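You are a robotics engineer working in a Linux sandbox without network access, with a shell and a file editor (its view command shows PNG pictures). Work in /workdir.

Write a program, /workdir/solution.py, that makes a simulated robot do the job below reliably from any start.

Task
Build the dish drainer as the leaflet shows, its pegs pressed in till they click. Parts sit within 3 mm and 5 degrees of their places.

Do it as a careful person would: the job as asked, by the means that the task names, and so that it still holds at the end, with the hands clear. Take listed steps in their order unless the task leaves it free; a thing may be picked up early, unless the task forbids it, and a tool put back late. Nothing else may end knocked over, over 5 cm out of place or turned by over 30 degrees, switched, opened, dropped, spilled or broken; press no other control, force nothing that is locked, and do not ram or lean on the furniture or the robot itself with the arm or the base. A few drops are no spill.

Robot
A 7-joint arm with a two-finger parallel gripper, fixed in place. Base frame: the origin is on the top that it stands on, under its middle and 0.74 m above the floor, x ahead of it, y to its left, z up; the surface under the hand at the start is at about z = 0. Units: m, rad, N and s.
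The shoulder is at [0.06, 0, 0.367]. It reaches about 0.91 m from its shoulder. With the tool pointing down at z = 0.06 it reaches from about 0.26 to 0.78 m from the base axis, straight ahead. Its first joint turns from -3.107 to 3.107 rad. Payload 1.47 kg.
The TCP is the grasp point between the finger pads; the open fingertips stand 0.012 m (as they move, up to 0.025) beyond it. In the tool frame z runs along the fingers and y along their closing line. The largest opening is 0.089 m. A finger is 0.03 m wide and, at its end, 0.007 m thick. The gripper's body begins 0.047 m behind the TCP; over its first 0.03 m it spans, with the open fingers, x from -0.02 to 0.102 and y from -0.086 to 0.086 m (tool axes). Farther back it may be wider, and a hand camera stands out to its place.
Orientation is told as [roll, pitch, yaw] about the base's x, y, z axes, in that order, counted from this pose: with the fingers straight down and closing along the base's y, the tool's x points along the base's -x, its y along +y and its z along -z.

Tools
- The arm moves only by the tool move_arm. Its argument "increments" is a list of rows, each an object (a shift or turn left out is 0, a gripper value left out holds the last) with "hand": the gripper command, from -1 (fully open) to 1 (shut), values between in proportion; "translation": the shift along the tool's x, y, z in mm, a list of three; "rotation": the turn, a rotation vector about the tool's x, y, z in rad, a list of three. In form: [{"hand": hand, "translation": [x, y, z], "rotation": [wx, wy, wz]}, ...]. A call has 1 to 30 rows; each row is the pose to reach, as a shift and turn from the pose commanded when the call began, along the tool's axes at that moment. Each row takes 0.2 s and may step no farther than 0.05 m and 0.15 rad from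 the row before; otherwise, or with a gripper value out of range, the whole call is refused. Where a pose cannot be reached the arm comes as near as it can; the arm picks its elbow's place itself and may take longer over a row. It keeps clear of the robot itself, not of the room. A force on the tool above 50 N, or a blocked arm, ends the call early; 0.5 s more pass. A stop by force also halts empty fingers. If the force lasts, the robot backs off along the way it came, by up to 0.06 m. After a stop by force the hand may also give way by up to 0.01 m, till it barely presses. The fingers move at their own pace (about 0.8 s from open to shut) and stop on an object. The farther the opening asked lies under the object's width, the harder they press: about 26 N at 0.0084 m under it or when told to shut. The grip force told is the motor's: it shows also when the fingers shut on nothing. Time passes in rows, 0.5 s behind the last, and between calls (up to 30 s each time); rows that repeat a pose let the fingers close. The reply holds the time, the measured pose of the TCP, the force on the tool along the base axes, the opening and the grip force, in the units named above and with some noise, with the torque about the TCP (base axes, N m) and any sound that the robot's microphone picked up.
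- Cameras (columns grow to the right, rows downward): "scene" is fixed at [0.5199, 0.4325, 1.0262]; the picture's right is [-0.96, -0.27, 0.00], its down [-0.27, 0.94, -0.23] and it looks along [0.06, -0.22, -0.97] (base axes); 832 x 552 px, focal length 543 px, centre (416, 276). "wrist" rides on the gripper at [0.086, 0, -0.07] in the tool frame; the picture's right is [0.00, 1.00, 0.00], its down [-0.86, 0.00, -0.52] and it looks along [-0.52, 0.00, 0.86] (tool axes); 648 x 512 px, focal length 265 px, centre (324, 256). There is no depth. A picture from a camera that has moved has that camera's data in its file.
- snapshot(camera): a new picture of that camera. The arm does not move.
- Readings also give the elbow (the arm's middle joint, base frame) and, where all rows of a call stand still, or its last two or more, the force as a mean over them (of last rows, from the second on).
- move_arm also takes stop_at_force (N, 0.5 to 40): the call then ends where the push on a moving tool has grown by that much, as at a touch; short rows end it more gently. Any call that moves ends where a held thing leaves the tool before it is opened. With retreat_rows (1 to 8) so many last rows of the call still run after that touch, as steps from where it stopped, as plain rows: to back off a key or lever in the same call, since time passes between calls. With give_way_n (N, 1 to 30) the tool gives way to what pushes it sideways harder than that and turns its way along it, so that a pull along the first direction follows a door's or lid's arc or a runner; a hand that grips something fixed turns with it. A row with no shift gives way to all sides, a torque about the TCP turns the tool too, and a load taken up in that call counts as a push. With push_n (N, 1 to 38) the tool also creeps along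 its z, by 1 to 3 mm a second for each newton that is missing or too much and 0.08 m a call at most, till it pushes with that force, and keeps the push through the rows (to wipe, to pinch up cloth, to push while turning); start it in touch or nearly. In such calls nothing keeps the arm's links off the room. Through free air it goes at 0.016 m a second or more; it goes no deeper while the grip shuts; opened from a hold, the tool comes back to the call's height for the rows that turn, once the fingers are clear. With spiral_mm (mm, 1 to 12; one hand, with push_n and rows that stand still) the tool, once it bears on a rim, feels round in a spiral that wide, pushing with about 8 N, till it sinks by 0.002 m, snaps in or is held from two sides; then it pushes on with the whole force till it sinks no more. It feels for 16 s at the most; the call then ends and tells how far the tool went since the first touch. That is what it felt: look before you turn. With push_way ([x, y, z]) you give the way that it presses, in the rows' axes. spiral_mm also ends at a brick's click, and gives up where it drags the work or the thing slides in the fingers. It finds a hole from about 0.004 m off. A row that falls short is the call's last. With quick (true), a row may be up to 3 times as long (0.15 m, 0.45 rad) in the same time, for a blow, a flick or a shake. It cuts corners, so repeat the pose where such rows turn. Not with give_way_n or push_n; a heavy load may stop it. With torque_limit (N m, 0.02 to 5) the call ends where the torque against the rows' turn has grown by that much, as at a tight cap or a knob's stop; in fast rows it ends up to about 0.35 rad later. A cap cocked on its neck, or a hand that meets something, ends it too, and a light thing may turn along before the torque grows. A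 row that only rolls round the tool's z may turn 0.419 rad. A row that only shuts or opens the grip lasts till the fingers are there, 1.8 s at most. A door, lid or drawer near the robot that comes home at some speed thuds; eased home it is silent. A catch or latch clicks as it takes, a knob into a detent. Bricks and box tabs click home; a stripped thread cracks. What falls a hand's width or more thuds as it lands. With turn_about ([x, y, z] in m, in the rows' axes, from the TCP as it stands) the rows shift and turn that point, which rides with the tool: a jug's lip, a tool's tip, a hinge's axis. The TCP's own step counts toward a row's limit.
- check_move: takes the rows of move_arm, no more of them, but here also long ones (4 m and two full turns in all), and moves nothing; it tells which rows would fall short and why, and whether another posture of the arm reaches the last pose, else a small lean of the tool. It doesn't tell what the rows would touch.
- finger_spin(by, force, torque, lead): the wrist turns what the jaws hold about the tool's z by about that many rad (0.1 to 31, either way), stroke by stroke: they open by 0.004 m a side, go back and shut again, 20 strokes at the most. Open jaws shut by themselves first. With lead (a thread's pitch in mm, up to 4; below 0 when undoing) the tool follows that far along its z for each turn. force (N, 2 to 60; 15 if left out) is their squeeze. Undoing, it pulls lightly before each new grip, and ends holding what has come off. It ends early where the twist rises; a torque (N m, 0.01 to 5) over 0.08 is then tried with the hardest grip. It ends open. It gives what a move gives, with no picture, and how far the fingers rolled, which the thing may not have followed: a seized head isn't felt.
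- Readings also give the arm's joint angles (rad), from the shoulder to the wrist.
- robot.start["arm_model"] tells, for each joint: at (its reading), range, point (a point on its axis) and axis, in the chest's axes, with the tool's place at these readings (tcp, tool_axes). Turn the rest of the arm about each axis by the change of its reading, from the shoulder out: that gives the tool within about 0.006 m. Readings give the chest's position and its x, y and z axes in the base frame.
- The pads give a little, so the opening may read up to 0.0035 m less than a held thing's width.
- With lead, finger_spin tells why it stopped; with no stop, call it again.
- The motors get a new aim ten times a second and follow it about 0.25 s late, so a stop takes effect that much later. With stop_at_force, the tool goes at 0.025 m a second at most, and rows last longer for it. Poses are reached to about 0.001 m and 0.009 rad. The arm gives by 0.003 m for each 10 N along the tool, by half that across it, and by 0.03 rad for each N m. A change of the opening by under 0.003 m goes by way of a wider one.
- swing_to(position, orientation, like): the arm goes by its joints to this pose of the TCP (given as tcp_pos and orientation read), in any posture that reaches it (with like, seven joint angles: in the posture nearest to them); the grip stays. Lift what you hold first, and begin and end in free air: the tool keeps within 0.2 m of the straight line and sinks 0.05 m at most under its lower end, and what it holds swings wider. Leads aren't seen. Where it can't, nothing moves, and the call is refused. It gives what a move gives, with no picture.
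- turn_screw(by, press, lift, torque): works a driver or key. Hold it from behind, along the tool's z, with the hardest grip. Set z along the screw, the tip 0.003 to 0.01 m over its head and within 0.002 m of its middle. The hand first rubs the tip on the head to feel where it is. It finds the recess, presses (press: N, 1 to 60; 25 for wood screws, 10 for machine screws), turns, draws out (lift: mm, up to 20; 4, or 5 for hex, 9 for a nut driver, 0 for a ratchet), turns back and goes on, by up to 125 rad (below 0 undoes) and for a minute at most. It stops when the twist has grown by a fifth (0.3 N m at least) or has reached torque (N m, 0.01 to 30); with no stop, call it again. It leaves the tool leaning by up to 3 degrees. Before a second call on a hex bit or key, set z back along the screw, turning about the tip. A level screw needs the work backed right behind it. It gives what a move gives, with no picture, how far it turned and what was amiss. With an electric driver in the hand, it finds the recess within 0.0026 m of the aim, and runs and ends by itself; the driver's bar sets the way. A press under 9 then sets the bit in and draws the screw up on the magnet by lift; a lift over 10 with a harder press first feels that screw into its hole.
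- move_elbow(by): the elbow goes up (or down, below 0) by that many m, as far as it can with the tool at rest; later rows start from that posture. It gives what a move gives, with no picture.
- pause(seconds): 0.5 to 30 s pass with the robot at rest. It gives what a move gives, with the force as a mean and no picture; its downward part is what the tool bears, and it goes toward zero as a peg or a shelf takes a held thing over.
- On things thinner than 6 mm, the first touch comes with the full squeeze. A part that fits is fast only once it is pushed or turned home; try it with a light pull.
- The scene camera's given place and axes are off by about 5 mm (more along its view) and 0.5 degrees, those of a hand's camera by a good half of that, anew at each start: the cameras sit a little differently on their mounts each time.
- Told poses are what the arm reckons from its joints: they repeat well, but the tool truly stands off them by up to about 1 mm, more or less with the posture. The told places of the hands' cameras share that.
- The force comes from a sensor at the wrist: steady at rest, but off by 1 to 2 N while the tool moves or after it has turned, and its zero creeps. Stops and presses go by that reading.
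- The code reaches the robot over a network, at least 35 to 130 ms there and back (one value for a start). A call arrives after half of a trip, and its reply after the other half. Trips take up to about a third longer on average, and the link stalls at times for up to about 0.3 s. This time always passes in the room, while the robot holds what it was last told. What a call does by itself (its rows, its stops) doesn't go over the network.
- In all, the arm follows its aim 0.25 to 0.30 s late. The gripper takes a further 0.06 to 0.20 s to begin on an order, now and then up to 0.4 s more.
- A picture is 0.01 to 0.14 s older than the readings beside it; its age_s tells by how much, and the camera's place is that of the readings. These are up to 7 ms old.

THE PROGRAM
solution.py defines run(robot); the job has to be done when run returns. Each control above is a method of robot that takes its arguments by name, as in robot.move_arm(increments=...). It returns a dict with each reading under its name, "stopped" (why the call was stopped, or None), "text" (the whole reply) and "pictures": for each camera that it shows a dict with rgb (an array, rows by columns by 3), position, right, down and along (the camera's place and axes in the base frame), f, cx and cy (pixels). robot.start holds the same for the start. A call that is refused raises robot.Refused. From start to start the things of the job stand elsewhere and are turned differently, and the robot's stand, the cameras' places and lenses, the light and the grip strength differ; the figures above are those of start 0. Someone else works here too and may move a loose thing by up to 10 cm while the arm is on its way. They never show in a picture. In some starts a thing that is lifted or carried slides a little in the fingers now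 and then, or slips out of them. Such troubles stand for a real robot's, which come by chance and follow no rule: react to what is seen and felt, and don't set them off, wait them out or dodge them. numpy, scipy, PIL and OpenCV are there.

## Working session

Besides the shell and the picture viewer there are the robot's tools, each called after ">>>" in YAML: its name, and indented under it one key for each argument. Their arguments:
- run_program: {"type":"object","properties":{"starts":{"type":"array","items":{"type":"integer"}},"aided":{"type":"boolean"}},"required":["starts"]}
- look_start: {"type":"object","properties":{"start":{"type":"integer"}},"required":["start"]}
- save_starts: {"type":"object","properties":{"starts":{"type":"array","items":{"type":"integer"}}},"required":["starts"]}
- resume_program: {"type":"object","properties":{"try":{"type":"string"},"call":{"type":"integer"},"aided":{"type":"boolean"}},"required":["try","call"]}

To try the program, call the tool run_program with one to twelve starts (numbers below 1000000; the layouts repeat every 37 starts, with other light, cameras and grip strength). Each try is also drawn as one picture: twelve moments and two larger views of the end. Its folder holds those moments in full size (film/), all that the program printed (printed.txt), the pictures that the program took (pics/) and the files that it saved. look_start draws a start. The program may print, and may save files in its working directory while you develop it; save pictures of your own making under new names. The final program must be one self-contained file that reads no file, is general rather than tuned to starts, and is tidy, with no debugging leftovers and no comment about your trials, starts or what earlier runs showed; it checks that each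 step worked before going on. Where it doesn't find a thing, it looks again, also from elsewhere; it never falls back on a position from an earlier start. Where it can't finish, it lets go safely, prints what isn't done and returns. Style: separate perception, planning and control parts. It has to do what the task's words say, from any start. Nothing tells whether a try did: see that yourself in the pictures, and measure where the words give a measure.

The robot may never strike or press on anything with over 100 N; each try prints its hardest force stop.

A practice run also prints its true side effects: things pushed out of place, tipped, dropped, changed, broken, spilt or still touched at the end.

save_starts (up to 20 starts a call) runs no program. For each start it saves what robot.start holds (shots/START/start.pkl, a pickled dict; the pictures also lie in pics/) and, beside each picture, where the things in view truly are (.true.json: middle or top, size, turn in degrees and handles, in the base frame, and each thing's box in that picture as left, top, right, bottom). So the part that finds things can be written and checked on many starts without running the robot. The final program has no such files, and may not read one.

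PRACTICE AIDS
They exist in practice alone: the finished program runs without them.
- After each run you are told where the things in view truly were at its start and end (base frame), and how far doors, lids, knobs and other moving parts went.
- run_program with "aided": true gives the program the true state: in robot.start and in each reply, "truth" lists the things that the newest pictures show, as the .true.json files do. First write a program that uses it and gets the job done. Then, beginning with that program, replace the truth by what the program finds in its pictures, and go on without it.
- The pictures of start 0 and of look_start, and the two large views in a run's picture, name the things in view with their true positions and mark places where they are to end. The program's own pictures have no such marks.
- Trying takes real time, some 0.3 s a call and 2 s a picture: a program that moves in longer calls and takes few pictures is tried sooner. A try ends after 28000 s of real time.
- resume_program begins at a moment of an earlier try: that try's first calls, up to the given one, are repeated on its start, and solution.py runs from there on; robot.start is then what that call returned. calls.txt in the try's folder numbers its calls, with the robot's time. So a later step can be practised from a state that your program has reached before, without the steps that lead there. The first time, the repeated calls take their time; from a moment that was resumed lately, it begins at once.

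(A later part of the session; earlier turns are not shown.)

```bash
cd /workdir && cat src/00_head.py src/10_kit.py src/15_hand.py
```

```text
"""Builds the dish drainer: rails on their studs, fins in the slots, pot in its ring, pegs clicked home.

The file has five parts: geometry, the kit (shapes and seats of the parts), perception (fits
those shapes to pictures of the wrist camera), planning (grasps and paths) and control.
"""
import contextlib
import functools
import heapq
import itertools
import math

import cv2
import numpy as np
from scipy.spatial.transform import Rotation

# ======================================================================================
# Geometry: poses are 4 x 4 matrices, lengths are in m
# ======================================================================================

MM = 0.001
DEG = math.pi / 180
X, Y, Z = np.eye(3)
FINGERS_DOWN = np.diag([-1.0, 1.0, -1.0])


def unit(v):
    return v / np.maximum(np.linalg.norm(v, axis=-1, keepdims=True), 1e-12)


def turn(rotvec):
    return Rotation.from_rotvec(rotvec).as_matrix()


def rotvec_of(rotation):
    return Rotation.from_matrix(rotation).as_rotvec()


def turn_between(a, b):
    """The smallest rotation that takes direction a to direction b."""
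    axis = np.cross(a, b)
    return turn(unit(axis) * math.atan2(np.linalg.norm(axis), np.dot(a, b)))


def angle_between(a, b):
    return math.atan2(np.linalg.norm(np.cross(a, b)), np.dot(a, b))


def frame(position=(0, 0, 0), rotation=np.eye(3)):
    pose = np.eye(4)
    pose[:3, :3], pose[:3, 3] = rotation, position
    return pose


def inverse(pose):
    return frame(-pose[:3, :3].T @ pose[:3, 3], pose[:3, :3].T)


def apply(pose, points):
    return np.asarray(points) @ pose[:3, :3].T + pose[:3, 3]


def shifted(pose, offset):
    return frame(pose[:3, 3] + offset, pose[:3, :3])


def turned(pose, rotation, pivot):
    return frame(pivot + rotation @ (pose[:3, 3] - pivot), rotation @ pose[:3, :3])


def box(x, y, z):
    """A box as its lower and upper corner, from three ranges in mm."""
    return np.sort(np.array([x, y, z], float), axis=1).T * MM


def box_distance(boxes, points):
    """Signed distance of each point from the nearest box."""
    out = np.maximum(boxes[:, None, 0] - points, points - boxes[:, None, 1])
    return (np.linalg.norm(np.maximum(out, 0), axis=2) + np.minimum(out.max(axis=2), 0)).min(axis=0)


def box_corners(boxes):
    return np.array([corner for low, high in boxes for corner in itertools.product(*zip(low, high))])


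def box_skin(boxes, spacing):
    """Points on the surfaces of boxes."""
    skins = []
    for low, high in boxes:
        counts = np.ceil((high - low) / spacing).astype(int)
        index = np.indices(counts + 1).reshape(3, -1).T
        index = index[((index == 0) | (index == counts)).any(axis=1)]
        skins.append(low + index / counts * (high - low))
    return np.concatenate(skins)


def boxes_block(boxes, eye, points, shrink):
    """Tells for each point whether a box, made smaller by shrink, stands between it and the eye."""
    span = points - eye
    span = np.where(np.abs(span) < 1e-9, 1e-9, span)
    low = (boxes[:, None, 0] + shrink - eye) / span
    high = (boxes[:, None, 1] - shrink - eye) / span
    enter, leave = np.minimum(low, high).max(axis=2), np.maximum(low, high).min(axis=2)
    return ((enter < leave) & (enter < 1) & (leave > 0)).any(axis=0)


# ======================================================================================
# The kit: shapes (given in mm, z up as assembled) and where each part belongs on the base
# ======================================================================================

EDGE_SPACING = 4.0


def edge_rows(points, along, face_a, face_b, radius=0.0):
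    """Edge samples: place, direction, the normals of the two faces, radius of a round side."""
    columns = [np.broadcast_to(c, points.shape) for c in (points * MM, along, face_a, face_b)]
    return np.column_stack(columns + [np.full(len(points), radius * MM)])


def line_edge(start, end, face_a, face_b, radius=0.0):
    start, end = np.array(start, float), np.array(end, float)
    count = round(np.linalg.norm(end - start) / EDGE_SPACING)
    share = (np.arange(count)[:, None] + 0.5) / max(count, 1)
    return edge_rows(start + share * (end - start), unit(end - start), face_a, face_b, radius)


def circle_edge(x, y, z, radius, face=Z, wall=False):
    """A circle on a face; with wall it also shows from the side, as the rim of a cylinder."""
    count = max(12, round(2 * math.pi * radius / EDGE_SPACING))
    angles = np.arange(count) * 2 * math.pi / count
    out = np.column_stack([np.cos(angles), np.sin(angles), np.zeros(count)])
    return edge_rows(np.array([x, y, z]) + radius * out, np.cross(Z, out), face, out if wall else face)


def round_sides(x, y, low, high, radius):
    """The two outlines of an upright cylinder, which move round it with the eye."""
    return np.vstack([line_edge((x, y, low), (x, y, high), 0 * Z, 0 * Z, r) for r in (radius, -radius)])


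def prism_edges(outline, u, v, low, high):
    """Edges of an anticlockwise outline in the plane (u, v), drawn out along u x v."""
    w = np.cross(u, v)
    corners = np.array(outline, float) @ np.array([u, v])
    ahead = np.roll(corners, -1, axis=0)
    walls = np.cross(unit(ahead - corners), w)
    rows = []
    for i, (start, end) in enumerate(zip(corners, ahead)):
        rows += [line_edge(start + h * w, end + h * w, side * w, walls[i]) for h, side in ((low, -1), (high, 1))]
        if np.cross(walls[i - 1], walls[i]) @ w > 0.5:
            rows.append(line_edge(start + low * w, start + high * w, walls[i - 1], walls[i]))
    return np.vstack(rows)


def arc(x, y, radius, first, last):
    steps = max(2, round(radius * abs(last - first) * DEG / EDGE_SPACING))
    return [(x + radius * math.cos(a), y + radius * math.sin(a)) for a in np.linspace(first, last, steps + 1) * DEG]


def round_boxes(x, y, low, high, radius):
    """Three crossed boxes that fill a cylinder."""
    return [box((x - a * radius, x + a * radius), (y - b * radius, y + b * radius), (low, high))
            for a, b in ((0.96, 0.3), (0.71, 0.71), (0.3, 0.96))]


class Shape:
    """What a thing looks like (edges, coloured spots) and what room it takes (boxes).

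    The first spot is the one that searches go by; rests are the ways in which it can lie;
    small boxes can be bumped into but hide nothing.
    """

    def __init__(self, name, boxes, edges=(), spots=(), symmetry=1, rests=(), small=()):
        self.name, self.symmetry = name, symmetry
        self.boxes = np.array(boxes)
        self.skin = box_skin([*boxes, *small], 5 * MM)
        self.bounds = np.array([[self.skin.min(axis=0), self.skin.max(axis=0)]])
        self.middle = self.bounds[0].mean(axis=0)
        self.edges = np.vstack(edges) if len(edges) else None
        self.spots = np.array([spot[1:] for spot in spots], float).reshape(-1, 3) * MM
        self.colours = np.array([spot[0] for spot in spots], int)
        self.rests = [turn(rotvec) for rotvec in rests]


TEAL, WOOD, WHITE = range(3)
ROUND = 0
UPRIGHT = 0 * Z

BOARD_THICKNESS = 8 * MM
BASE_THICKNESS = 15
SOCKETS = [(x, 74) for x in (116, 58, 0, -58, -116)]
SOCKET_HEIGHT = 16
RING = (-110, -40)
RING_HEIGHT = 10
RAIL_ROWS = (-71, 9)
RAIL_MIDDLE = 40
STUD_OFFSET = 92
STUD_HEIGHT = 12
SLOTS = (-68, -34, 0, 34, 68)
SLOT_FLOOR = 12


def base_shape():
    outline = [point for quarter, (x, y) in enumerate(((1, 1), (-1, 1), (-1, -1), (1, -1)))
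               for point in arc(148.6 * x, 98.7 * y, 3, 90 * quarter, 90 * quarter + 90)]
    edges = [prism_edges(outline, X, Y, -BASE_THICKNESS, -1.2), circle_edge(*RING, RING_HEIGHT, 33.9),
             circle_edge(*RING, RING_HEIGHT - 2, 29.6)]
    boxes = [box((-152, 152), (-102, 102), (-BASE_THICKNESS, -0.6))]
    for x, y in SOCKETS:
        edges += [circle_edge(x, y, SOCKET_HEIGHT, 11.9), circle_edge(x, y, SOCKET_HEIGHT - 1.3, 7.3)]
        boxes += round_boxes(x, y, -2, SOCKET_HEIGHT - 1.3, 12)
    small = [box((x - 3, x + 3), (y - 3, y + 3), (0, RING_HEIGHT)) for x, y in arc(*RING, 32, 0, 360)[::2]]
    small += [box((x - 4, x + 4), (y - 4, y + 4), (0, STUD_HEIGHT)) for y in RAIL_ROWS
              for x in (RAIL_MIDDLE - STUD_OFFSET, RAIL_MIDDLE + STUD_OFFSET)]
    spots = [(WHITE, x, y, 0) for x in (0, -70, 70, -140, 140) for y in (0, -45, 45, -93, 95)]
    return Shape("base", boxes, edges, spots, rests=[UPRIGHT], small=small)


def rail_shape():
    outline = [(-104, 0), (104, 0), (104, 12), (82.8, 12), (82.8, 28)]
    for x in SLOTS[::-1]:
        outline += [(x + 5, 28), (x + 3.2, 26.2), (x + 3.2, 12), (x - 3.2, 12), (x - 3.2, 26.2), (x - 5, 28)]
    outline += [(-82.8, 28), (-82.8, 12), (-104, 12)]
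    edges = [prism_edges(outline, X, Z, -11, 11)]
    edges += [circle_edge(x, 0, z, 4.4, face) for x in (-STUD_OFFSET, STUD_OFFSET) for z, face in ((12, Z), (0, -Z))]
    walls = [-82.8] + [x + side for x in SLOTS for side in (-3.4, 3.4)] + [82.8]
    boxes = [box((-104, 104), (-11, 11), (0, 12))] + [box(walls[i:i + 2], (-11, 11), (10, 28)) for i in range(0, 12, 2)]
    spots = [(WOOD, x, 0, 7) for x in (0, -51, 51, -100, 100)] + [(WOOD, x, 0, 21) for x in (-77, -51, -17, 17, 51, 77)]
    return Shape("rail", boxes, edges, spots, 2, [UPRIGHT, X * 90 * DEG, X * 180 * DEG])


def fin_shape():
    outline = [(-62, 0), (-28.3, 0), (-28.3, -5), (-25.3, -8), (25.3, -8), (28.3, -5), (28.3, 0), (62, 0)]
    outline += arc(46, 53.5, 16, 0, 90) + arc(-32, 39.5, 30, 90, 180)
    boxes = [box((-3, 3), span, heights) for span, heights in
             (((-62, 62), (0, 44)), ((-54, 60), (0, 60)), ((-37, 49), (0, 69.5)), ((-28, 28), (-8, 2)))]
    spots = [(TEAL, 0, y, z) for y in (0, -23, 25, -46, 51) for z in (42, 22, 60)]
    return Shape("fin", boxes, [prism_edges(outline, Y, Z, -2.9, 2.9)], spots, 1, [UPRIGHT, Y * 90 * DEG, -Y * 90 * DEG])


def pot_shape():
    edges = [circle_edge(0, 0, 95, 29, wall=True), circle_edge(0, 0, 95, 26), circle_edge(0, 0, 0, 29, -Z, wall=True),
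             round_sides(0, 0, 0, 95, 29.1)]
    spots = [(TEAL, x, y, z) for x, y in ((0, 0), (22, 0), (0, 22), (-22, 0), (0, -22)) for z in (48, 15, 82)]
    return Shape("pot", round_boxes(0, 0, 0, 95, 29), edges, spots, ROUND, [UPRIGHT, X * 90 * DEG])


def peg_shape():
    edges = [round_sides(0, 0, 2, 75, 6.9), round_sides(0, 0, 75, 88, 7.8), circle_edge(0, 0, 92, 3.9, wall=True),
             circle_edge(0, 0, 88, 7.8, wall=True), circle_edge(0, 0, 75, 7.8, -Z, wall=True), circle_edge(0, 0, 1, 6.5, -Z, wall=True)]
    spots = [(TEAL, 0, 0, z) for z in (84, 81, 87)] + [(WOOD, 0, 0, z) for z in (25, 40, 55)]
    boxes = round_boxes(0, 0, 0, 75, 7) + round_boxes(0, 0, 75, 90, 7.8)
    return Shape("peg", boxes, edges, spots, ROUND, [UPRIGHT, X * 90 * DEG])


BASE, RAIL, FIN, POT, PEG = base_shape(), rail_shape(), fin_shape(), pot_shape(), peg_shape()


COMB_HEIGHT = 15
COMB = Shape("comb", [box((-13, 13), (side * 33, side * 51), (-9, COMB_HEIGHT)) for side in (-1, 1)])
PEG_HOLDER = Shape("peg holder", round_boxes(0, 0, 0, 14, 12))
HOLDERS = {FIN: COMB, PEG: PEG_HOLDER}
STEPS = {RAIL: 2, FIN: 5, POT: 1, PEG: 5}


class Seat:
    """A part's place in the base's frame; entry is how far above it the part first meets its guide."""

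    def __init__(self, shape, place, entry, rotation=np.eye(3)):
        self.shape, self.pose, self.entry = shape, frame(np.array(place) * MM, rotation), entry * MM


SEATS = ([Seat(RAIL, (RAIL_MIDDLE, y, 0), STUD_HEIGHT) for y in RAIL_ROWS]
         + [Seat(FIN, (RAIL_MIDDLE + x, sum(RAIL_ROWS) / 2, SLOT_FLOOR), 16) for x in SLOTS]
         + [Seat(POT, (*RING, 0), RING_HEIGHT)]
         + [Seat(PEG, (x, y, 0.5), SOCKET_HEIGHT) for x, y in SOCKETS])


def on_board(shape, x, y, rotation):
    """A place on the bare board beside the base, for a part that is turned in a given way."""
    middle, lowest = rotation @ shape.middle / MM, (shape.skin @ rotation[2]).min() / MM
    return Seat(shape, (x - middle[0], y - middle[1], -BASE_THICKNESS - lowest), 0, rotation)


def on_comb(slot, tilt, face):
    """A fin lying across a slot of the comb with its top edge towards the base, the other edge raised by tilt."""
    inward = slot[:3, 0] * -np.sign(slot[:3, 0] @ slot[:3, 3])
    top = inward * math.cos(tilt) - Z * math.sin(tilt)
    normal = face * (Z * math.cos(tilt) + inward * math.sin(tilt))
    rotation = np.column_stack([normal, np.cross(top, normal), top])
    place = slot[:3, 3] - rotation @ FIN.middle * [1, 1, 0] + Z * (COMB_HEIGHT * MM - (FIN.skin @ rotation[2]).min())
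    return Seat(FIN, place / MM, 0, rotation)


# Places on the board for a part that no single grip takes to its seat, best first.
# A rail is left leaning past its balance, so that it settles on the next of its sides.
STOPOVERS = {
    RAIL: [on_board(RAIL, x, 135, turn(X * tilt * DEG)) for tilt in (35, 130, 90) for x in (60, 140)],
    FIN: [on_board(FIN, x, 145, turn(Z * spin * DEG) @ turn(Y * roll * DEG))
          for x in (200, 140) for spin in (90, -90) for roll in (90, -90)],
    POT: [on_board(POT, 190, 138, rotation) for rotation in (np.eye(3), turn(-Y * 90 * DEG))],
    PEG: [on_board(PEG, 190, 138, turn(-Y * 90 * DEG))]}


class Body:
    """A shape at a pose in the robot's base frame."""

    def __init__(self, shape, pose):
        self.shape, self.pose = shape, pose

    @property
    def middle(self):
        return apply(self.pose, self.shape.middle)

    def skin(self):
        return apply(self.pose, self.shape.skin)

    def distance(self, points):
        return box_distance(self.shape.boxes, apply(inverse(self.pose), points))

    def hides(self, eye, points, shrink):
        back = inverse(self.pose)
        eye, points = apply(back, eye), apply(back, points)
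        hidden = boxes_block(self.shape.bounds, eye, points, min(shrink, 0))
        if hidden.any():
            hidden[hidden] = boxes_block(self.shape.boxes, eye, points[hidden], shrink)
        return hidden

    def overlaps(self, other):
        return (other.distance(self.skin()) < 0.5 * MM).mean() > 0.25


def nearest_twin(shape, pose, like):
    """Of the poses in which a shape looks just as in this one, the one turned most like another."""
    own = pose[:3, :3].T @ like[:3, :3]
    spin = math.atan2(own[1, 0] - own[0, 1], own[0, 0] + own[1, 1])
    if shape.symmetry != ROUND:
        sector = 2 * math.pi / shape.symmetry
        spin = round(spin / sector) * sector
    return pose @ frame(rotation=turn(Z * spin))


def misfit(body, pose):
    """How far a body is off a pose: the shift of its middle in that pose's axes, and the angle."""
    off = inverse(nearest_twin(body.shape, pose, body.pose)) @ body.pose
    shift = pose[:3, :3].T @ (body.middle - apply(pose, body.shape.middle))
    return shift, np.linalg.norm(rotvec_of(off[:3, :3]))


FULL_OPENING = 0.0888


def fingertip_reach(opening):
    """How far the fingertips stand beyond the TCP; they swing forward as they close."""
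    return math.sqrt(0.055 ** 2 - (opening / 2 - 0.009) ** 2) - 0.030


def finger_boxes(opening):
    """Pads, fingers and links in the tool frame."""
    half, tip = opening / 2 / MM, fingertip_reach(opening) / MM
    boxes = []
    for side in (-1, 1):
        boxes += [box((-16, 16), (side * half, side * (half + 7.5)), (tip - 11, tip)),
                  box((-16, 16), (side * half, side * (half + 12.5)), (tip - 45, tip - 10)),
                  box((-14, 14), (side * (half + 2), side * (half + 22)), (tip - 58, tip - 40)),
                  box((-9, 9), (side * (half + 2), side * (half + 36)), (-47, tip - 54)),
                  box((-9, 9), (side * half, side * (54 + 0.72 * half)), (-60, -37))]
    return boxes


HOUSING = [box((-23, 23), (-55, 55), (-65, -47)), box((-38, 38), (-55, 55), (-160, -62)),
           box((-56, -30), (-19, 19), (-126, -87)), box((76, 112), (-16, 16), (-104, -64)),
           box((30, 105), (-14, 14), (-150, -90))]
WRIST = [box((-48, 48), (-48, 48), (-300, -160))]
```

```bash
cd /workdir && cat src/40_plan.py
```

```text
# ======================================================================================
# Planning
# ======================================================================================


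def tool_pose(position, yaw, lean=0 * Z):
    """The tool turned about the vertical by yaw, then leaned by a level rotation vector."""
    return frame(position, turn(lean) @ turn(Z * yaw) @ FINGERS_DOWN)


def backed_off(pose, distance):
    return shifted(pose, -distance * pose[:3, 2])


class Kinematics:
    """The arm's joints, to tell which tool poses it reaches at ease with its elbow up."""

    ELBOW_RANGE = (0.62, 3.0)
    LIMIT_MARGIN = 0.25

    def __init__(self, start):
        model, chest = start["arm_model"], frame(start["chest position"], np.array(start["chest axes"]).T)
        self.at = np.array(model["at"])
        self.low, self.high = np.array(model["range"]).T + np.array([[1], [-1]]) * self.LIMIT_MARGIN
        self.low[3], self.high[3] = self.ELBOW_RANGE
        self.points = apply(chest, model["point"])
        self.axes = unit(np.array(model["axis"]) @ chest[:3, :3].T)
        self.tool = chest @ frame(model["tcp"], Rotation.from_matrix(np.array(model["tool_axes"]).T).as_matrix())
        self.shoulder = self.points[1]

    def forward(self, joints):
        rotation, origin = np.tile(np.eye(3), (len(joints), 1, 1)), np.zeros((len(joints), 3))
        points, axes = [], []
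        for point, axis, angles in zip(self.points, self.axes, (joints - self.at).T):
            points.append(rotation @ point + origin)
            axes.append(rotation @ axis)
            rotation = rotation @ turn(np.outer(angles, axis))
            origin = points[-1] - rotation @ point
        return rotation @ self.tool[:3, 3] + origin, rotation @ self.tool[:3, :3], np.stack(points, 1), np.stack(axes, 1)

    def heading(self, position):
        return math.atan2(position[1] - self.shoulder[1], position[0] - self.shoulder[0])

    def yaw_and_lean(self, pose):
        """Splits a tool pose's rotation; the yaw runs over the last joint's range without a jump."""
        lean, heading = turn_between(-Z, pose[:3, 2]), self.heading(pose[:3, 3])
        level = lean.T @ pose[:3, :3] @ FINGERS_DOWN
        return heading + (math.atan2(level[1, 0], level[0, 0]) - heading) % (2 * math.pi), rotvec_of(lean)

    def solve(self, poses, like=None):
        """Joint angles for tool poses, with the elbow up or like given ones, and whether each is reached."""
        poses = np.array(poses)
        headings = np.array([self.heading(pose[:3, 3]) for pose in poses])
        joints = np.tile([0, 0.3, 0, 1.9, 0, 0.9, math.pi], (len(poses), 1))
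        joints[:, 0] = headings
        joints[:, 6] += headings - [self.yaw_and_lean(pose)[0] for pose in poses]
        if like is not None:
            joints[:] = like
        for _ in range(30):
            place, rotation, points, axes = self.forward(joints)
            error = np.hstack([poses[:, :3, 3] - place, 0.3 * rotvec_of(poses[:, :3, :3] @ rotation.transpose(0, 2, 1))])
            reached = np.linalg.norm(error, axis=1) < 0.7 * MM
            if reached.all():
                break
            slopes = np.concatenate([np.cross(axes, place[:, None] - points), 0.3 * axes], axis=2)
            eager = slopes * np.array([1, 1, 0.3, 1, 1, 1, 1])[:, None]
            change = (eager @ np.linalg.solve(slopes.transpose(0, 2, 1) @ eager + 1e-4 * np.eye(6), error[..., None]))[..., 0]
            change /= np.maximum(1, np.abs(change).max(axis=1, keepdims=True) / 0.4)
            joints = np.clip(joints + change, self.low, self.high)
        return joints, reached

    def swing(self, start, like, end):
        """The tool's poses while the joints go evenly from those at start to those at end."""
        joints = np.linspace(self.solve([start], like)[0][0], self.solve([end])[0][0], 40)
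        return [frame(*pose) for pose in zip(*self.forward(joints)[:2])]

    def between(self, start, end, step, angle):
        """Poses from start (left out) to end, no farther apart than a step and an angle."""
        (yaw_a, lean_a), (yaw_b, lean_b) = self.yaw_and_lean(start), self.yaw_and_lean(end)
        shift = end[:3, 3] - start[:3, 3]
        swing = abs(yaw_b - yaw_a) + np.linalg.norm(lean_b - lean_a)
        count = max(1, math.ceil(max(np.linalg.norm(shift) / step, swing / angle)))
        return [tool_pose(start[:3, 3] + s * shift, yaw_a + s * (yaw_b - yaw_a), lean_a + s * (lean_b - lean_a))
                for s in np.arange(1, count + 1) / count]

    def along(self, corners):
        return [pose for a, b in zip(corners, corners[1:]) for pose in self.between(a, b, 0.012, 0.045)]

    def within_reach(self, pose):
        """The pose, moved level towards or away from the shoulder if the arm needs that."""
        outward = unit((pose[:3, 3] - self.shoulder) * [1, 1, 0])
        options = [shifted(pose, outward * 0.01 * k) for k in sorted(range(-15, 16), key=abs)]
        return options[int(np.argmax(self.solve(options)[1]))]


class Grasp:
    """A way to hold a part: the tool's pose in the part's frame, once the pads have squared it up.

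    depth is how far the fingertips pass into the part's outline; cant is the angle by which the
    pads may be askew as they close, where the arm can't reach the square pose; room and release
    are the gaps beside the pads before and after; a grasp that skims needs the fingertips right
    down on what the part lies on.
    """

    def __init__(self, tip, approach, closing, width, depth, cost, cant=0.0, room=8 * MM, release=6 * MM, skims=False):
        axes = np.column_stack([np.cross(closing, approach), closing, approach])
        self.hold = frame(tip - approach * fingertip_reach(width), axes)
        self.entry = turned(self.hold, turn(axes[:, 0] * cant), tip - approach * depth) @ frame(Y * depth * math.tan(cant) / 2)
        self.width, self.depth, self.cost, self.cant, self.skims = width, depth, cost, cant, skims
        self.first_touch = width * math.cos(cant) + depth * math.sin(abs(cant))
        self.opening = min(FULL_OPENING, width / math.cos(cant) + depth * math.tan(abs(cant)) + 2 * room)
        self.release = min(FULL_OPENING, width + 2 * release)


def signed(*values):
    return sorted({sign * value for value in values for sign in (-1, 1)})


def rail_grasps():
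    """Grasps across a rail's width from above or below, and shallow ones across its height."""
    for x, pitch, depth, cant, room, side in itertools.product(
            signed(0, 17, 34, 51), signed(0, 15, 30), (22, 16, 11), signed(0, 7, 13, 19), (8, 4), (-1, 1)):
        approach = turn(Y * pitch * DEG) @ -Z
        tip = np.array([x, 0, 28 - depth + 12 * abs(approach[0])]) * MM
        cost = abs(x) / 40 + (22 - depth) / 8 + abs(cant) / 8 + (8 - room) / 5
        yield Grasp(tip, approach, side * Y, 22 * MM, depth * MM, cost, cant * DEG, room * MM)
    for x, cant, room, side in itertools.product(signed(0, 17, 51), signed(0, 7, 13), (8, 4), (-1, 1)):
        cost, options = 3 + abs(x) / 20 + abs(cant) / 5 + (8 - room) / 5, (cant * DEG, room * MM, 2 * MM)
        yield Grasp(np.array([x, 0, 10]) * MM, Z, side * Y, 22 * MM, 10 * MM, cost, *options)
        for way, depth in itertools.product((-1, 1), (9, 7)):
            yield Grasp(np.array([x, way * (depth - 11), 14]) * MM, way * Y, side * Z, 28 * MM, depth * MM, cost - depth / 5, *options)


def fin_grasps():
    """Grasps on a fin's faces from all round its rim, and on its edges for when it lies flat."""
    rim = FIN.skin[FIN.skin[:, 0] > 0]
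    askew = [(pitch, cant) for pitch in signed(0, 25, 45, 65) for cant in signed(0, 4, 8, 12, 16, 20, 23, 26, 29, 32, 36)]
    askew += [(0, cant) for cant in signed(42, 48, 54, 58, 62)]
    for y, (pitch, cant), side in itertools.product(signed(0, 10, 20), askew, (-1, 1)):
        approach, middle = turn(X * pitch * DEG) @ -Z, np.array([0, y, 35]) * MM
        ahead = (rim - middle) @ approach
        edge = ahead[np.abs((rim - middle) @ np.cross(X, approach)) < 4 * MM].min()
        for depth in (30, 21, 15) if abs(cant) < 5 else (21, 15) if abs(cant) < 13 else (15,):
            cost = abs(y) / 20 + (30 - depth) / 12 + abs(cant) / 5
            yield Grasp(middle + approach * (edge + depth * MM), approach, side * X, 6 * MM, depth * MM, cost, cant * DEG, 5.5 * MM)
    for y, pitch, way, below, side in itertools.product(signed(0, 14), signed(0, 15, 30), (-1, 1), (-1.3, 4), (-1, 1)):
        approach = turn(Z * pitch * DEG) @ (way * X)
        across = np.cross(Z, approach) * np.sign(np.cross(Z, approach)[0] * way)
        corner = np.array([way * (3 + below), y, 30.75]) * MM
        tip = corner - 16 * MM * across if pitch else corner
        depth = (6 + below) * MM / math.cos(pitch * DEG)
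        yield Grasp(tip, approach, side * Z, 77.5 * MM, depth, 2 + abs(y) / 20 + abs(pitch) / 10 - below / 8, skims=below < 0)


def round_grasps(width, holds, room):
    """Grasps across a round part: each hold is a height on its axis, an overshoot and a cost."""
    for (height, overshoot, cost), pitch, spin, side in itertools.product(
            holds, (0, 12, 22, 32, 45, 60, 75), range(0, 360, 15), (-1, 1)):
        if pitch or side > 0:
            closing = turn(Z * spin * DEG) @ Y
            approach = turn(closing * pitch * DEG) @ -Z
            tip = Z * height * MM + approach * overshoot * MM
            yield Grasp(tip, approach, side * closing, width, (overshoot + 22) * MM, cost, room=room, skims=overshoot < 0)


GRASPS = {RAIL: list(rail_grasps()), FIN: list(fin_grasps()),
          POT: list(round_grasps(58 * MM, [(74, 22, 0), (82, 18, 0.4), (58, 18, 0.6), (58, 10, 1.2)], 12 * MM)),
          PEG: list(round_grasps(15.6 * MM, [(82, 22, 0), (82, 12, 0.7), (82, 3, 1.4), (82, -2, 2), (82, -7, 2.5)], 8 * MM))}


def gap(boxes, pose, points, far=0.03):
    """The least distance of the points from boxes at a pose, up to far."""
    local = apply(inverse(pose), points)
    local = local[((local > boxes[:, 0].min(axis=0) - far) & (local < boxes[:, 1].max(axis=0) + far)).all(axis=1)]
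    return min(far, box_distance(boxes, local).min()) if len(local) else far


@functools.lru_cache(maxsize=200)
def hand_shape(opening):
    """The boxes of the fingers, those of the rest of the hand, and the corners of them all."""
    fingers, body = np.array(finger_boxes(opening)), np.array(HOUSING + WRIST)
    return fingers, body, box_corners([*fingers, *body])


def hand_gap(pose, opening, points, far):
    fingers, body, _ = hand_shape(opening)
    return min(gap(fingers, pose, points, far), gap(body, pose, points, far + 2 * MM) - 2 * MM)


def hand_bottom(pose, opening):
    return (hand_shape(opening)[2] @ pose[2, :3]).min() + pose[2, 3]


def lean_cost(upward):
    """What it costs to lean the tool, from the upward part of its z."""
    return (math.acos(np.clip(-upward, -1, 1)) / (22 * DEG)) ** 1.5


class Plan:
    """A part, the grasp to take it with, and the seat and turn in which to leave it."""

    def __init__(self, part, grasp, seat, goal):
        self.part, self.grasp, self.seat, self.goal = part, grasp, seat, goal


class Drag:
    """A part, and the tool's poses while the shut fingertips press on it and draw it along."""

    def __init__(self, part, poses):
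        self.part, self.poses = part, poses


class Planner:
    """Chooses grasps and paths that the arm reaches and that touch nothing."""

    HOVER = 18 * MM
    TRAVEL_GAP = 14 * MM
    WORK_GAP = 2 * MM
    LEAST_DOWNWARD = 0.2

    def __init__(self, kinematics, scene):
        self.kinematics, self.scene = kinematics, scene
        self.shunned = []

    def strain(self, pose):
        """What a tool pose costs: for its lean, for the last joint's turn from its middle, and for
        reaching behind the board, where the leaflet leans."""
        spin = abs(self.kinematics.yaw_and_lean(pose)[0] - self.kinematics.heading(pose[:3, 3]) - math.pi)
        corners = apply(inverse(self.scene.base.pose) @ pose, hand_shape(FULL_OPENING / 2)[2])
        behind = max(0, (-0.135 - 0.7 * corners[:, 2] - corners[:, 1]).max())
        return lean_cost(pose[2, 2]) + 0.1 * spin + 2 * max(0, spin - 2.2) + behind / 0.008

    def workable(self, options, points, floor, own=None, batch=40):
        """Of (cost, tool pose, grasp, opening) options, yields the clear and reachable ones, cheapest first."""
        options = [(cost, pose, grasp, opening) for cost, pose, grasp, opening in options
                   if min(hand_bottom(pose, grasp.width), hand_bottom(pose, opening)) > floor + 0.8 * MM]
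        options.sort(key=lambda option: option[0])
        for first in range(0, len(options), batch):
            clear = []
            for cost, pose, grasp, opening in options[first:first + batch]:
                hover = backed_off(pose, grasp.depth + self.HOVER)
                room = hand_gap(pose, opening, points, 0.012)
                if room > self.WORK_GAP and hand_gap(hover, opening, points, 0.012) > self.WORK_GAP \
                        and (own is None or gap(np.array(HOUSING), pose, own, 0.01) > 6 * MM):
                    clear.append((cost + (0.012 - room) / 0.008, pose, grasp, [pose, hover, shifted(pose, 0.035 * Z)]))
            if clear:
                reached = self.kinematics.solve([pose for option in clear for pose in option[3]])[1].reshape(-1, 3).all(axis=1)
                yield from (option[:3] for option in sorted(itertools.compress(clear, reached), key=lambda option: option[0]))

    def near(self, place, part):
        points = self.scene.obstacles(part)
        return points[np.linalg.norm(points - place, axis=1) < 0.38]

    def takings(self, part, grasps):
        """Of (cost, grasp) pairs, yields the workable ways to take a part."""
        options = []
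        for cost, grasp in grasps:
            tool = part.pose @ grasp.entry
            if -tool[2, 2] > self.LEAST_DOWNWARD:
                shun = sum(1.5 for other in self.shunned if np.abs(other - tool).max() < 0.02)
                options.append((cost + self.strain(tool) + shun, tool, grasp, grasp.opening))
        floor = min(self.scene.level, part.skin()[:, 2].min())
        return self.workable(options, self.near(part.middle, part), floor, part.skin())

    def can_take(self, plan):
        return any(self.takings(plan.part, [(0, plan.grasp)]))

    def pick_and_place(self, part, seat):
        """The cheapest plan to take a part to a seat with one grasp, or None."""
        if part.shape.symmetry == ROUND:
            axis = part.pose[:3, 2]
            facing = turn(Z * math.atan2(axis[1], axis[0])) if axis[2] < 0.998 else np.eye(3)
            part.pose = nearest_twin(part.shape, part.pose, frame(rotation=turn_between(Z, axis) @ facing))
        spins = range(0, 360, 360 // part.shape.symmetry if part.shape.symmetry != ROUND else 15)
        goals = np.array([self.scene.seat_pose(seat) @ frame(rotation=turn(Z * spin * DEG)) for spin in spins])
        upward = {grasp: (goals[:, 2, :3] @ grasp.hold[:3, 2]).min() for grasp in GRASPS[part.shape]}
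        grasps = [(grasp.cost + lean_cost(up), grasp) for grasp, up in upward.items() if -up > self.LEAST_DOWNWARD]
        there, found = self.near(goals[0, :3, 3], part), []
        for cost, _, grasp in itertools.islice(self.takings(part, grasps), 150):
            if found and (len(found) > 5 or cost > min(option[0] for option in found)):
                break
            options = [(self.strain(tool), tool, grasp, grasp.release) for tool in goals @ grasp.hold
                       if -tool[2, 2] > self.LEAST_DOWNWARD]
            for more, tool, _ in itertools.islice(self.workable(options, there, self.scene.level - 1 * MM), 1):
                found.append((cost + more - lean_cost(upward[grasp]), Plan(part, grasp, seat, tool @ inverse(grasp.hold))))
        return min(found, key=lambda option: option[0])[1] if found else None

    def is_free(self, pose, part):
        """Whether no other loose part lies where this one is to go."""
        placed = Body(part.shape, pose)
        loose = [other for shape in STEPS for other in self.scene.loose_parts(shape) if other is not part]
        return all(placed.distance(other.skin()).min() > 1 * MM for other in loose)

    def place_to_put_back(self, part, grasp, hold, origin):
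        """Where a held part came from, or else an empty holder that the hand gets to; None if there is none."""
        for pose in [origin] + [holder.pose for holder in self.scene.holders if holder.shape is HOLDERS.get(part.shape)]:
            options = [(0, pose @ hold, grasp, grasp.release)]
            if self.is_free(pose, part) and any(self.workable(options, self.near(pose[:3, 3], part), self.scene.table)):
                return pose
        return None

    def way_to_open_ground(self, part, spacing=10 * MM):
        """The shortest chain of level shifts that slides a part to where there is room round it and it is in easy reach."""
        points = self.near(part.middle, part)
        points = points[points[:, 2] > part.skin()[:, 2].min() + 4 * MM]
        tightest = min(4 * MM, gap(part.shape.boxes, part.pose, points) - 1.5 * MM)
        queue, seen = [(0, [(0, 0)])], set()
        while queue and queue[0][0] < 30:
            length, way = heapq.heappop(queue)
            if way[-1] in seen:
                continue
            seen.add(way[-1])
            shifts = np.column_stack([way, np.zeros(len(way))]) * spacing
            room = gap(part.shape.boxes, shifted(part.pose, shifts[-1]), points)
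            if room > 26 * MM and 0.3 < np.linalg.norm((part.middle + shifts[-1])[:2]) < 0.75:
                return shifts
            for x, y in itertools.product((-1, 0, 1), repeat=2) if room > tightest else ():
                heapq.heappush(queue, (length + math.hypot(x, y), way + [(way[-1][0] + x, way[-1][1] + y)]))
        return []

    def drag(self, part):
        """A way to draw a rail or a lying fin to open ground by pressing on its top, or None."""
        flat_top = part.shape is RAIL or part.shape is FIN and abs(part.pose[2, 0]) > 0.9
        shifts = self.way_to_open_ground(part) if flat_top else []
        if len(shifts) < 2:
            return None
        skin, points, options = part.skin(), self.near(part.middle, part), []
        outward = unit((part.middle - self.kinematics.shoulder) * [1, 1, 0])
        for inward, yaw, lean in itertools.product((0, 0.02) if part.shape is FIN else (0,), range(90, 271, 45), range(-15, 61, 15)):
            spot = part.middle - inward * outward
            spot[2] = skin[np.linalg.norm((skin - spot)[:, :2], axis=1) < 12 * MM, 2].max()
            tool = backed_off(tool_pose(spot, yaw * DEG, np.cross(outward, Z) * lean * DEG), fingertip_reach(0))
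            tool = shifted(tool, (spot[2] - hand_bottom(tool, 0)) * Z)
            options.append((self.strain(tool) + inward / 0.02, [shifted(tool, shift) for shift in shifts]))
        for _, poses in sorted(options, key=lambda option: option[0]):
            hovers = [shifted(pose, 0.03 * Z) for pose in (poses[0], poses[-1])]
            if all(hand_gap(pose, 0, points, 0.01) > self.WORK_GAP for pose in poses) and self.kinematics.solve(poses + hovers)[1].all():
                return Drag(part, poses)
        return None

    def next_plan(self, shape):
        """Takes the handiest loose part to the open seat farthest from it, or else to a stopover, or else drags it."""
        scene = self.scene
        parts = sorted(scene.loose_parts(shape), key=lambda part: np.linalg.norm(part.middle - scene.base.middle))
        for part in parts:
            seats = sorted(scene.open_seats(shape), key=lambda seat: -np.linalg.norm(scene.seat_pose(seat)[:3, 3] - part.middle))
            seats += itertools.takewhile(lambda stop: not scene.sits_in(part, stop, 12 * MM, 12 * DEG), scene.stopovers(shape))
            for tried, seat in enumerate(seat for seat in seats if self.is_free(scene.seat_pose(seat), part)):
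                if tried == 1 and not any(self.takings(part, [(grasp.cost, grasp) for grasp in GRASPS[shape]])):
                    break
                plan = self.pick_and_place(part, seat)
                if plan:
                    return plan
        for plan in filter(None, map(self.drag, parts)):
            return plan
        raise Trouble(f"no loose {shape.name} can be taken" if parts else f"a {shape.name} can't be found")

    def _clearance_test(self, start, goal, room):
        """Tells whether there is room enough at a pose; near the ends of a path, no more is asked than there is at them."""
        ends = [(pose[:3, 3], room(pose)) for pose in (start, goal)]
        return lambda pose: room(pose) > min(self.TRAVEL_GAP, *(at_end - 1.5 * MM + 0.15 * np.linalg.norm((pose[:3, 3] - end)[:2])
                                                                for end, at_end in ends))

    def swing_route(self, start, joints, goal, opening):
        """The lowest two poses over start and goal between which the empty hand can swing by the joints."""
        kinematics, points = self.kinematics, self.scene.obstacles()
        clear = self._clearance_test(start, goal, lambda pose: min(hand_gap(pose, opening, points, 0.02),
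                                                                   hand_bottom(pose, opening) - self.scene.level))
        for height in np.arange(max(start[2, 3], goal[2, 3]), 0.42, 0.012):
            first, last = (kinematics.within_reach(shifted(pose, (height - pose[2, 3]) * Z)) for pose in (start, goal))
            if all(map(clear, kinematics.along([start, first]) + kinematics.along([last, goal]))):
                path = kinematics.swing(first, joints, last)
                if all(map(clear, path)) and kinematics.solve(path[::3] + [last])[1].all():
                    return first, last
        raise Trouble("no clear path for the hand")

    def carry_route(self, start, goal, opening, part, hold):
        """Poses from over start to over goal that keep the hand and the part in it low, rising only where they must."""
        points, grip = self.scene.obstacles(part), inverse(hold)

        def room(pose):
            lowest = min(apply(pose @ grip, part.shape.skin)[:, 2].min(), hand_bottom(pose, opening))
            return min(hand_gap(pose, opening, points, 0.02), gap(part.shape.boxes, pose @ grip, points, 0.02), lowest - self.scene.level)

        clear = self._clearance_test(start, goal, room)
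        midway = tool_pose((*self.scene.base.middle[:2], goal[2, 3]), math.pi)
        for corners in ([start, goal], [start, midway, goal]):
            track = [start] + self.kinematics.along(corners)
            needs = np.array([next((lift for lift in np.arange(0, 0.3, 0.004) if clear(shifted(pose, lift * Z))), 0.3) for pose in track])
            apart = np.abs(np.arange(len(track))[:, None] - np.arange(len(track)))
            lifts = (needs - 0.008 * np.maximum(apart - 1, 0)).max(axis=1)
            poses = [shifted(pose, lift * Z) for pose, lift in zip(track, lifts)]
            if self.kinematics.solve(poses[1:])[1].all():
                return poses[:-1:2] + poses[-1:]
        raise Trouble(f"no clear path for the {part.shape.name}")
```

```bash
cd /workdir && cat src/60_control.py src/28_scene.py
```

```text
# ======================================================================================
# Control
# ======================================================================================


class Trouble(Exception):
    """A step didn't go as planned; the robot has to look afresh before it goes on."""


class Arm:
    """Moves the tool through poses in the base frame, and watches for stops and lost parts.

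    pose is where the tool is measured to be; aim is where it was last told to be.
    """

    def __init__(self, robot, kinematics):
        self.robot, self.kinematics = robot, kinematics
        self.reply = robot.start
        self.aim = self.pose
        self.command = self.sent = -1.0
        self.part = self.grasp = self.hold = None
        self.clicked = False

    @property
    def pose(self):
        return frame(self.reply["tcp_pos"], Rotation.from_euler("xyz", self.reply["orientation"]).as_matrix() @ FINGERS_DOWN)

    @property
    def lag(self):
        return np.linalg.norm(self.pose[:3, 3] - self.aim[:3, 3])

    @property
    def opening(self):
        return self.reply["width"]

    @property
    def widest(self):
        """The opening that the fingers have or are on their way to."""
        return max(self.opening, (1 - self.command) / 2 * FULL_OPENING)

    @property
    def orders_pending(self):
        return self.command != self.sent

    def _call(self, tool, **arguments):
        try:
            self.reply = tool(**arguments)
        except self.robot.Refused as refusal:
            raise Trouble(f"a move was refused: {refusal}") from None
        self.clicked |= any(line.startswith("heard") and ("snap" in line or "click" in line)
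                            for line in self.reply["text"].splitlines())

    def _send(self, poses, **options):
        """One call through these poses; tells whether it ran to its end."""
        back = inverse(self.aim)
        rows = [{"hand": self.command, "translation": ((back @ pose)[:3, 3] / MM).tolist(),
                 "rotation": rotvec_of((back @ pose)[:3, :3]).tolist()} for pose in poses]
        self._call(self.robot.move_arm, increments=rows, **options)
        self.sent, text = self.command, self.reply["text"]
        done = not self.reply["stopped"] and "out of reach" not in text
        if "on the row's line" in text:
            way = unit(poses[-1][:3, 3] - self.aim[:3, 3])
            self.aim = shifted(self.aim, way * (way @ (self.pose[:3, 3] - self.aim[:3, 3])))
            self.aim = self.aim if self.lag < 2.5 * MM else self.pose
        else:
            self.aim = poses[-1] if done and "push_n" not in options else self.pose
        if self.part:
            self.part.pose = self.pose @ inverse(self.hold)
            if "left the tool" in text or self.opening < self.grasp.width - 3.5 * MM:
                name, self.part = self.part.shape.name, None
                raise Trouble(f"the {name} slipped out of the fingers")
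        return done

    def note_grip(self):
        self.hold = inverse(self.part.pose) @ self.pose

    def set_opening(self, opening):
        self.command = float(np.clip(1 - 2 * opening / FULL_OPENING, -1, 1))

    def follow(self, poses):
        """Goes through free air along poses that lie one row apart."""
        for first in range(0, len(poses), 30):
            batch = poses[first:first + 30]
            if self._send(batch) and self.lag > 1.2 * MM:
                self._send(batch[-1:])
            if self.reply["stopped"] or np.linalg.norm(self.pose[:3, 3] - batch[-1][:3, 3]) > 7 * MM:
                raise Trouble("the arm fell short of its aim")

    def line(self, start, end, step=0.04):
        return self.kinematics.between(start, end, step, 0.13)

    def move(self, pose, step=0.04):
        self.follow(self.line(self.aim, pose, step))

    def settle(self, pose):
        """Goes a short way, and takes out what the first move leaves over."""
        self.move(pose, step=0.01)
        miss = (pose[:3, 3] - self.pose[:3, 3]) * [1, 1, 0]
        if np.linalg.norm(miss) > 0.7 * MM:
            self.move(shifted(self.aim, miss))

    def feel(self, shift, force):
        """Shifts the tool slowly, as far as it can without pushing harder; tells whether it went all the way."""
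        poses = self.kinematics.between(self.aim, shifted(self.aim, shift), 0.005, 0.03)
        done = all(self._send(poses[first:first + 30], stop_at_force=force) for first in range(0, len(poses), 30))
        return done and self.lag < 3 * MM

    def relax(self):
        """Stops pushing or pulling on whatever holds the tool back."""
        self._send([self.pose])

    def feel_round(self, force, radius):
        """Bears down and feels round in a spiral for the way in."""
        self._send([self.aim] * 8, push_n=force, push_way=(-self.aim[2, :3]).tolist(), spiral_mm=radius / MM)

    def draw_along(self, poses, force):
        """Goes through poses while bearing down."""
        self._send(poses[:1] * 3 + poses[1:26] + poses[:26][-1:] * 2, push_n=force, push_way=(-self.aim[2, :3]).tolist())

    def close(self, part, grasp, hold, opening=0.0):
        self.set_opening(opening)
        self._send([self.aim])
        if not grasp.width - 3 * MM < self.opening < max(grasp.width, grasp.first_touch) + 3.5 * MM:
            raise Trouble(f"the fingers didn't close on the {part.shape.name}")
        self.part, self.grasp, self.hold = part, grasp, hold

    def open(self, opening):
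        self.part = None
        self.set_opening(opening)
        self._send([self.aim])

    def swing(self, pose):
        """Goes to a pose in free air by the joints, which puts the elbow up."""
        joints = self.kinematics.solve([pose])[0][0]
        orientation = Rotation.from_matrix(pose[:3, :3] @ FINGERS_DOWN).as_euler("xyz")
        self._call(self.robot.swing_to, position=pose[:3, 3].tolist(), orientation=orientation.tolist(), like=joints.tolist())
        self.aim = pose
        if self.reply["stopped"] or np.linalg.norm(self.pose[:3, 3] - pose[:3, 3]) > 7 * MM:
            self.aim = self.pose
            raise Trouble("the arm was stopped on its way")

    def look(self, mount):
        """A picture of the wrist camera, taken once the tool is at rest."""
        if self.lag > 1.2 * MM:
            self._send([self.aim])
        picture = self.robot.snapshot(camera="wrist")["pictures"]["wrist"]
        return View(picture, self.pose, self.opening, mount)


def refit(body, views, others, leeway, random):
    """Fits a body that may be some way off its guess, and tells how well it then matches."""
    changes = random.normal(size=(600, 6)) @ leeway.T * 1.5
    rotations = turn(changes[:, 3:]) @ body.pose[:3, :3]
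    places = body.middle + changes[:, :3] + rotations @ (body.shape.spots[0] - body.shape.middle)
    guesses = Guesses(body.shape, places, rotations)
    guesses = guesses.leaders(guesses.scores(views, 120), 3, 4 * MM)
    trials = [Body(body.shape, body.pose)] + [guesses.body(i) for i in range(len(guesses.places))]
    scores = []
    for trial in trials:
        fit(trial, views, others, leeway, 5)
        scores.append(likeness(trial, views, others))
    best = int(np.argmax(scores + np.eye(len(trials))[0] * 0.05))
    body.pose = trials[best].pose
    return scores[best]


def refit_held(part, view, others, random):
    """Fits a part in the hand. It may have slid down between the pads, and turned about their line."""
    axes = view.tool[:3, :3]
    downward = unit(axes[:, 1] * axes[2, 1] - Z)
    if part.shape is FIN and abs(part.pose[:3, 0] @ axes[:, 1]) > 0.9:
        part.pose = shifted(part.pose, slide_seen_edge_on(part, view, downward) * downward)
        return fit(part, [view], others, freedom((0.7, 0.6, 0.5), (1.5, 0.5, 0.5), axes))
    for widening in (1, 2.5):
        trials = [Body(part.shape, shifted(part.pose, slide * MM * downward)) for slide in (0, 6, 12, 18)]
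        scores = [refit(trial, [view], others, freedom((2, 0.6, 3), (0.8, 4, 0.8), axes) * widening, random) for trial in trials]
        if max(scores) > Scene.LIKELY:
            best = np.argmax(scores - np.array([np.linalg.norm(trial.middle - part.middle) for trial in trials]) / 0.4)
            part.pose = nearest_twin(part.shape, trials[best].pose, part.pose)
            break


def slide_seen_edge_on(fin, view, downward):
    """How far a fin has slid: its rim shows between the fingers, out to where the teal ends or an edge cuts it."""
    slides = np.arange(22, -6, -0.5) * MM
    rim = apply(fin.pose, FIN.edges[:, :3] * [0, 1, 1])
    pixels = view.project(rim + slides[:, None, None] * downward)[0]
    ends = pixels[np.arange(len(slides)), pixels[..., 1].argmax(axis=1)]
    cells = view.cells(ends[:, None] + np.array([[-1, 0], [0, 0], [1, 0]]))
    teal, tensor = view.colour(TEAL, cells).mean(axis=1), view.tensor.reshape(-1, 3)[cells].mean(axis=1)
    on_rim = np.convolve(teal, np.ones(7) / 7)[:len(teal)] > 0.6
    over = np.flatnonzero(on_rim & (teal < 0.4) | (-tensor[:, 0] > (0.1 * tensor[:, 2]) ** 2))
    return slides[over[0]] - 1 * MM if len(over) else 0.0


def lookalikes(body):
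    """Poses that share most of their edges with this one."""
    def flipped(axis):
        return turned(np.eye(4), turn(axis * math.pi), body.shape.middle)

    changes = {RAIL: [frame(X * side * 34 * MM) for side in (-1, 1)],
               FIN: [frame(Y * y * MM) @ flip for y in (-20, -9, 0, 9, 20) for flip in (np.eye(4), flipped(Z))]
               + [flipped(X), flipped(Y)] + [frame(X * side * 5 * MM) for side in (-1, 1)],
               POT: [flipped(X)]}
    return [Body(body.shape, body.pose @ change) for change in changes.get(body.shape, [])]


class Scene:
    """All that the robot knows of the work place."""

    SURE, LIKELY = 0.5, 0.36
    LOOSE = freedom(3, 4)

    def __init__(self):
        self.mount = Mount()
        self.random = np.random.default_rng(0)
        self.base = None
        self.parts, self.holders = [], []

    @property
    def level(self):
        """The height of the board under the base."""
        return self.base.pose[2, 3] - BASE_THICKNESS * MM

    @property
    def table(self):
        return self.level - BOARD_THICKNESS

    def others(self, body=None):
        return [other for other in [self.base, *self.parts, *self.holders] if other is not body]

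    def obstacles(self, body=None):
        return np.concatenate([other.skin() for other in self.others(body)])

    def seat_pose(self, seat):
        return self.base.pose @ seat.pose

    def sits_in(self, part, seat, shift=2.6 * MM, angle=4.2 * DEG):
        off, tilt = misfit(part, self.seat_pose(seat))
        return part.shape is seat.shape and np.linalg.norm(off) < shift and tilt < angle

    def open_seats(self, shape):
        return [seat for seat in SEATS if seat.shape is shape and not any(self.sits_in(p, seat) for p in self.parts)]

    def loose_parts(self, shape):
        return [part for part in self.parts if part.shape is shape and not any(self.sits_in(part, s) for s in SEATS)]

    def missing(self, shape):
        return STEPS[shape] - sum(part.shape is shape for part in self.parts)

    def stopovers(self, shape):
        """Where a part can be left to be gripped anew, best first. On top of the comb, a finger gets under a fin."""
        slots = [inverse(self.base.pose) @ holder.pose for holder in self.holders if holder.shape is COMB and shape is FIN]
        slots.sort(key=lambda slot: np.linalg.norm(slot[:2, 3]))
        return [on_comb(slot, tilt * DEG, face) for slot in slots[1:3][::-1] for tilt in (0, 9, 16) for face in (-1, 1)] + STOPOVERS[shape]

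    def search_base(self, views):
        """The base, wherever it stands in the views, or None."""
        guesses = shortlist(resting_guesses(BASE, np.eye(3), BOARD_THICKNESS, views, []), views, 6)
        bodies = [guesses.body(i) for i in range(len(guesses.places))]
        for body in bodies:
            fit(body, views, [], freedom((10, 10, 5), (0, 0, 5)), 12)
        bodies += [Body(BASE, body.pose @ frame(rotation=turn(Z * math.pi))) for body in bodies]
        scores = [likeness(body, views, []) for body in bodies]
        return bodies[int(np.argmax(scores))] if scores and max(scores) > (self.LIKELY if self.parts else self.SURE) else None

    def calibrate(self, views):
        """Fits the base and the camera's mount together, to views from several sides."""
        for reach in (14, 3):
            fit(self.base, views, self.others(self.base), freedom((5, 5, 5), (0, 0, 2)), reach, self.mount)
        return likeness(self.base, views, self.others(self.base)) > self.SURE

    def follow_board(self, views, held=None):
        """Finds the base in fresh views. Its board is loose, and all that stands on it goes along."""
        def refitted(pose, leeway):
            base, change = Body(BASE, pose), pose @ inverse(self.base.pose)
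            others = [body if body is held else Body(body.shape, change @ body.pose) for body in self.others(self.base)]
            return refit(base, views, others, leeway, self.random), base.pose

        near, far = freedom((1.5, 1.5, 0.5), (0, 0, 0.25)), freedom((7, 7, 0.5), (0, 0, 1))
        options = [refitted(self.base.pose, near)]
        if options[0][0] < 0.45:
            starts = [shifted(self.base.pose, np.array([x, y, 0]) * MM) for x in (0, -22, 22, -44, 44) for y in (0, -22, 22)]
            starts += [base.pose for base in [self.search_base(views)] if base]
            options += [refitted(refitted(pose, far)[1], near) for pose in starts]
        score, pose = max(options, key=lambda option: option[0] + 0.04 * (option is options[0]))
        if score < 0.3:
            return False
        change = pose @ inverse(self.base.pose)
        for body in self.others(held):
            body.pose = change @ body.pose
        return True

    def recheck(self, views):
        """Refits the known parts to fresh views and forgets those that are no longer there."""
        for part in list(self.parts):
            fit(part, views, self.others(part), self.LOOSE, 4)
            if self._sharpen(part, views) < self.LIKELY:
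                self.parts.remove(part)

    def _sharpen(self, part, views, lookalike=()):
        """Settles on the best of some poses, favouring those that stand upright."""
        known = self.others(part)
        for trial in lookalike:
            fit(trial, views, known, self.LOOSE, 4)
        score, part.pose = max(((likeness(trial, views, known), trial.pose) for trial in [part, *lookalike]),
                               key=lambda option: option[0] + 0.06 * option[1][2, 2])
        if 1 * DEG < angle_between(part.pose[:3, 2], Z) < 8 * DEG:
            top = apply(part.pose, Z * part.shape.bounds[0, 1, 2])
            upright = Body(part.shape, turned(part.pose, turn_between(part.pose[:3, 2], Z), top))
            fit(upright, views, known, freedom(3, (0.2, 0.2, 2)), 4)
            if likeness(upright, views, known) > score - 0.04:
                part.pose = upright.pose
        return score

    def _adopt(self, bodies, views):
        """Takes the best matches among the bodies as parts, those in front before those they hide."""
        found = []
        while bodies and self.missing(bodies[0].shape):
            known = self.others()
            for body in bodies:
                if not found or np.linalg.norm(body.middle - found[-1].middle) < 0.06:
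                    fit(body, views, known, self.LOOSE, 5)
            bodies = [body for body in bodies if not any(body.overlaps(other) for other in self.parts)]
            scores = [likeness(body, views, known) for body in bodies]
            if not bodies or max(scores) < self.SURE:
                break
            found.append(bodies.pop(int(np.argmax(scores))))
            self.parts.append(found[-1])
        for part in found:
            self._sharpen(part, views, lookalikes(part))

    def _adopt_best(self, guesses, views):
        guesses = shortlist(guesses, views, self.missing(guesses.shape) * 2 + 4).polished(views, self.random)
        self._adopt([guesses.body(i) for i in range(len(guesses.places))], views)

    def find_parts(self, views):
        """Searches for missing parts: upright on the board and in their seats first, then however they may lie."""
        shapes = (PEG, POT, FIN, RAIL)
        for shape in filter(self.missing, shapes):
            self._adopt([Body(shape, self.seat_pose(seat)) for seat in self.open_seats(shape)], views)
        for shape in filter(self.missing, shapes):
            self._adopt_best(resting_guesses(shape, np.eye(3), self.level, views, self.others()), views)
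        for shape in shapes:
            for level, rest in itertools.product((self.level, self.table, self.base.pose[2, 3]), shape.rests):
                if self.missing(shape):
                    self._adopt_best(resting_guesses(shape, rest, level, views, self.others()), views)
        for shape in filter(self.missing, shapes * 2):
            self._adopt_best(strewn_guesses(shape, self.table, views, self.others(), self.random), views)

    def note_holders(self):
        """Fins and pegs that stand upright on the board stand in holders, which stay when they go."""
        for part in self.parts:
            if part.shape in HOLDERS and part.pose[2, 2] > 0.98 and part.skin()[:, 2].min() < self.level + 5 * MM:
                if not any(np.linalg.norm(holder.pose[:3, 3] - part.pose[:3, 3]) < 12 * MM for holder in self.holders):
                    self.holders.append(Body(HOLDERS[part.shape], part.pose))
```

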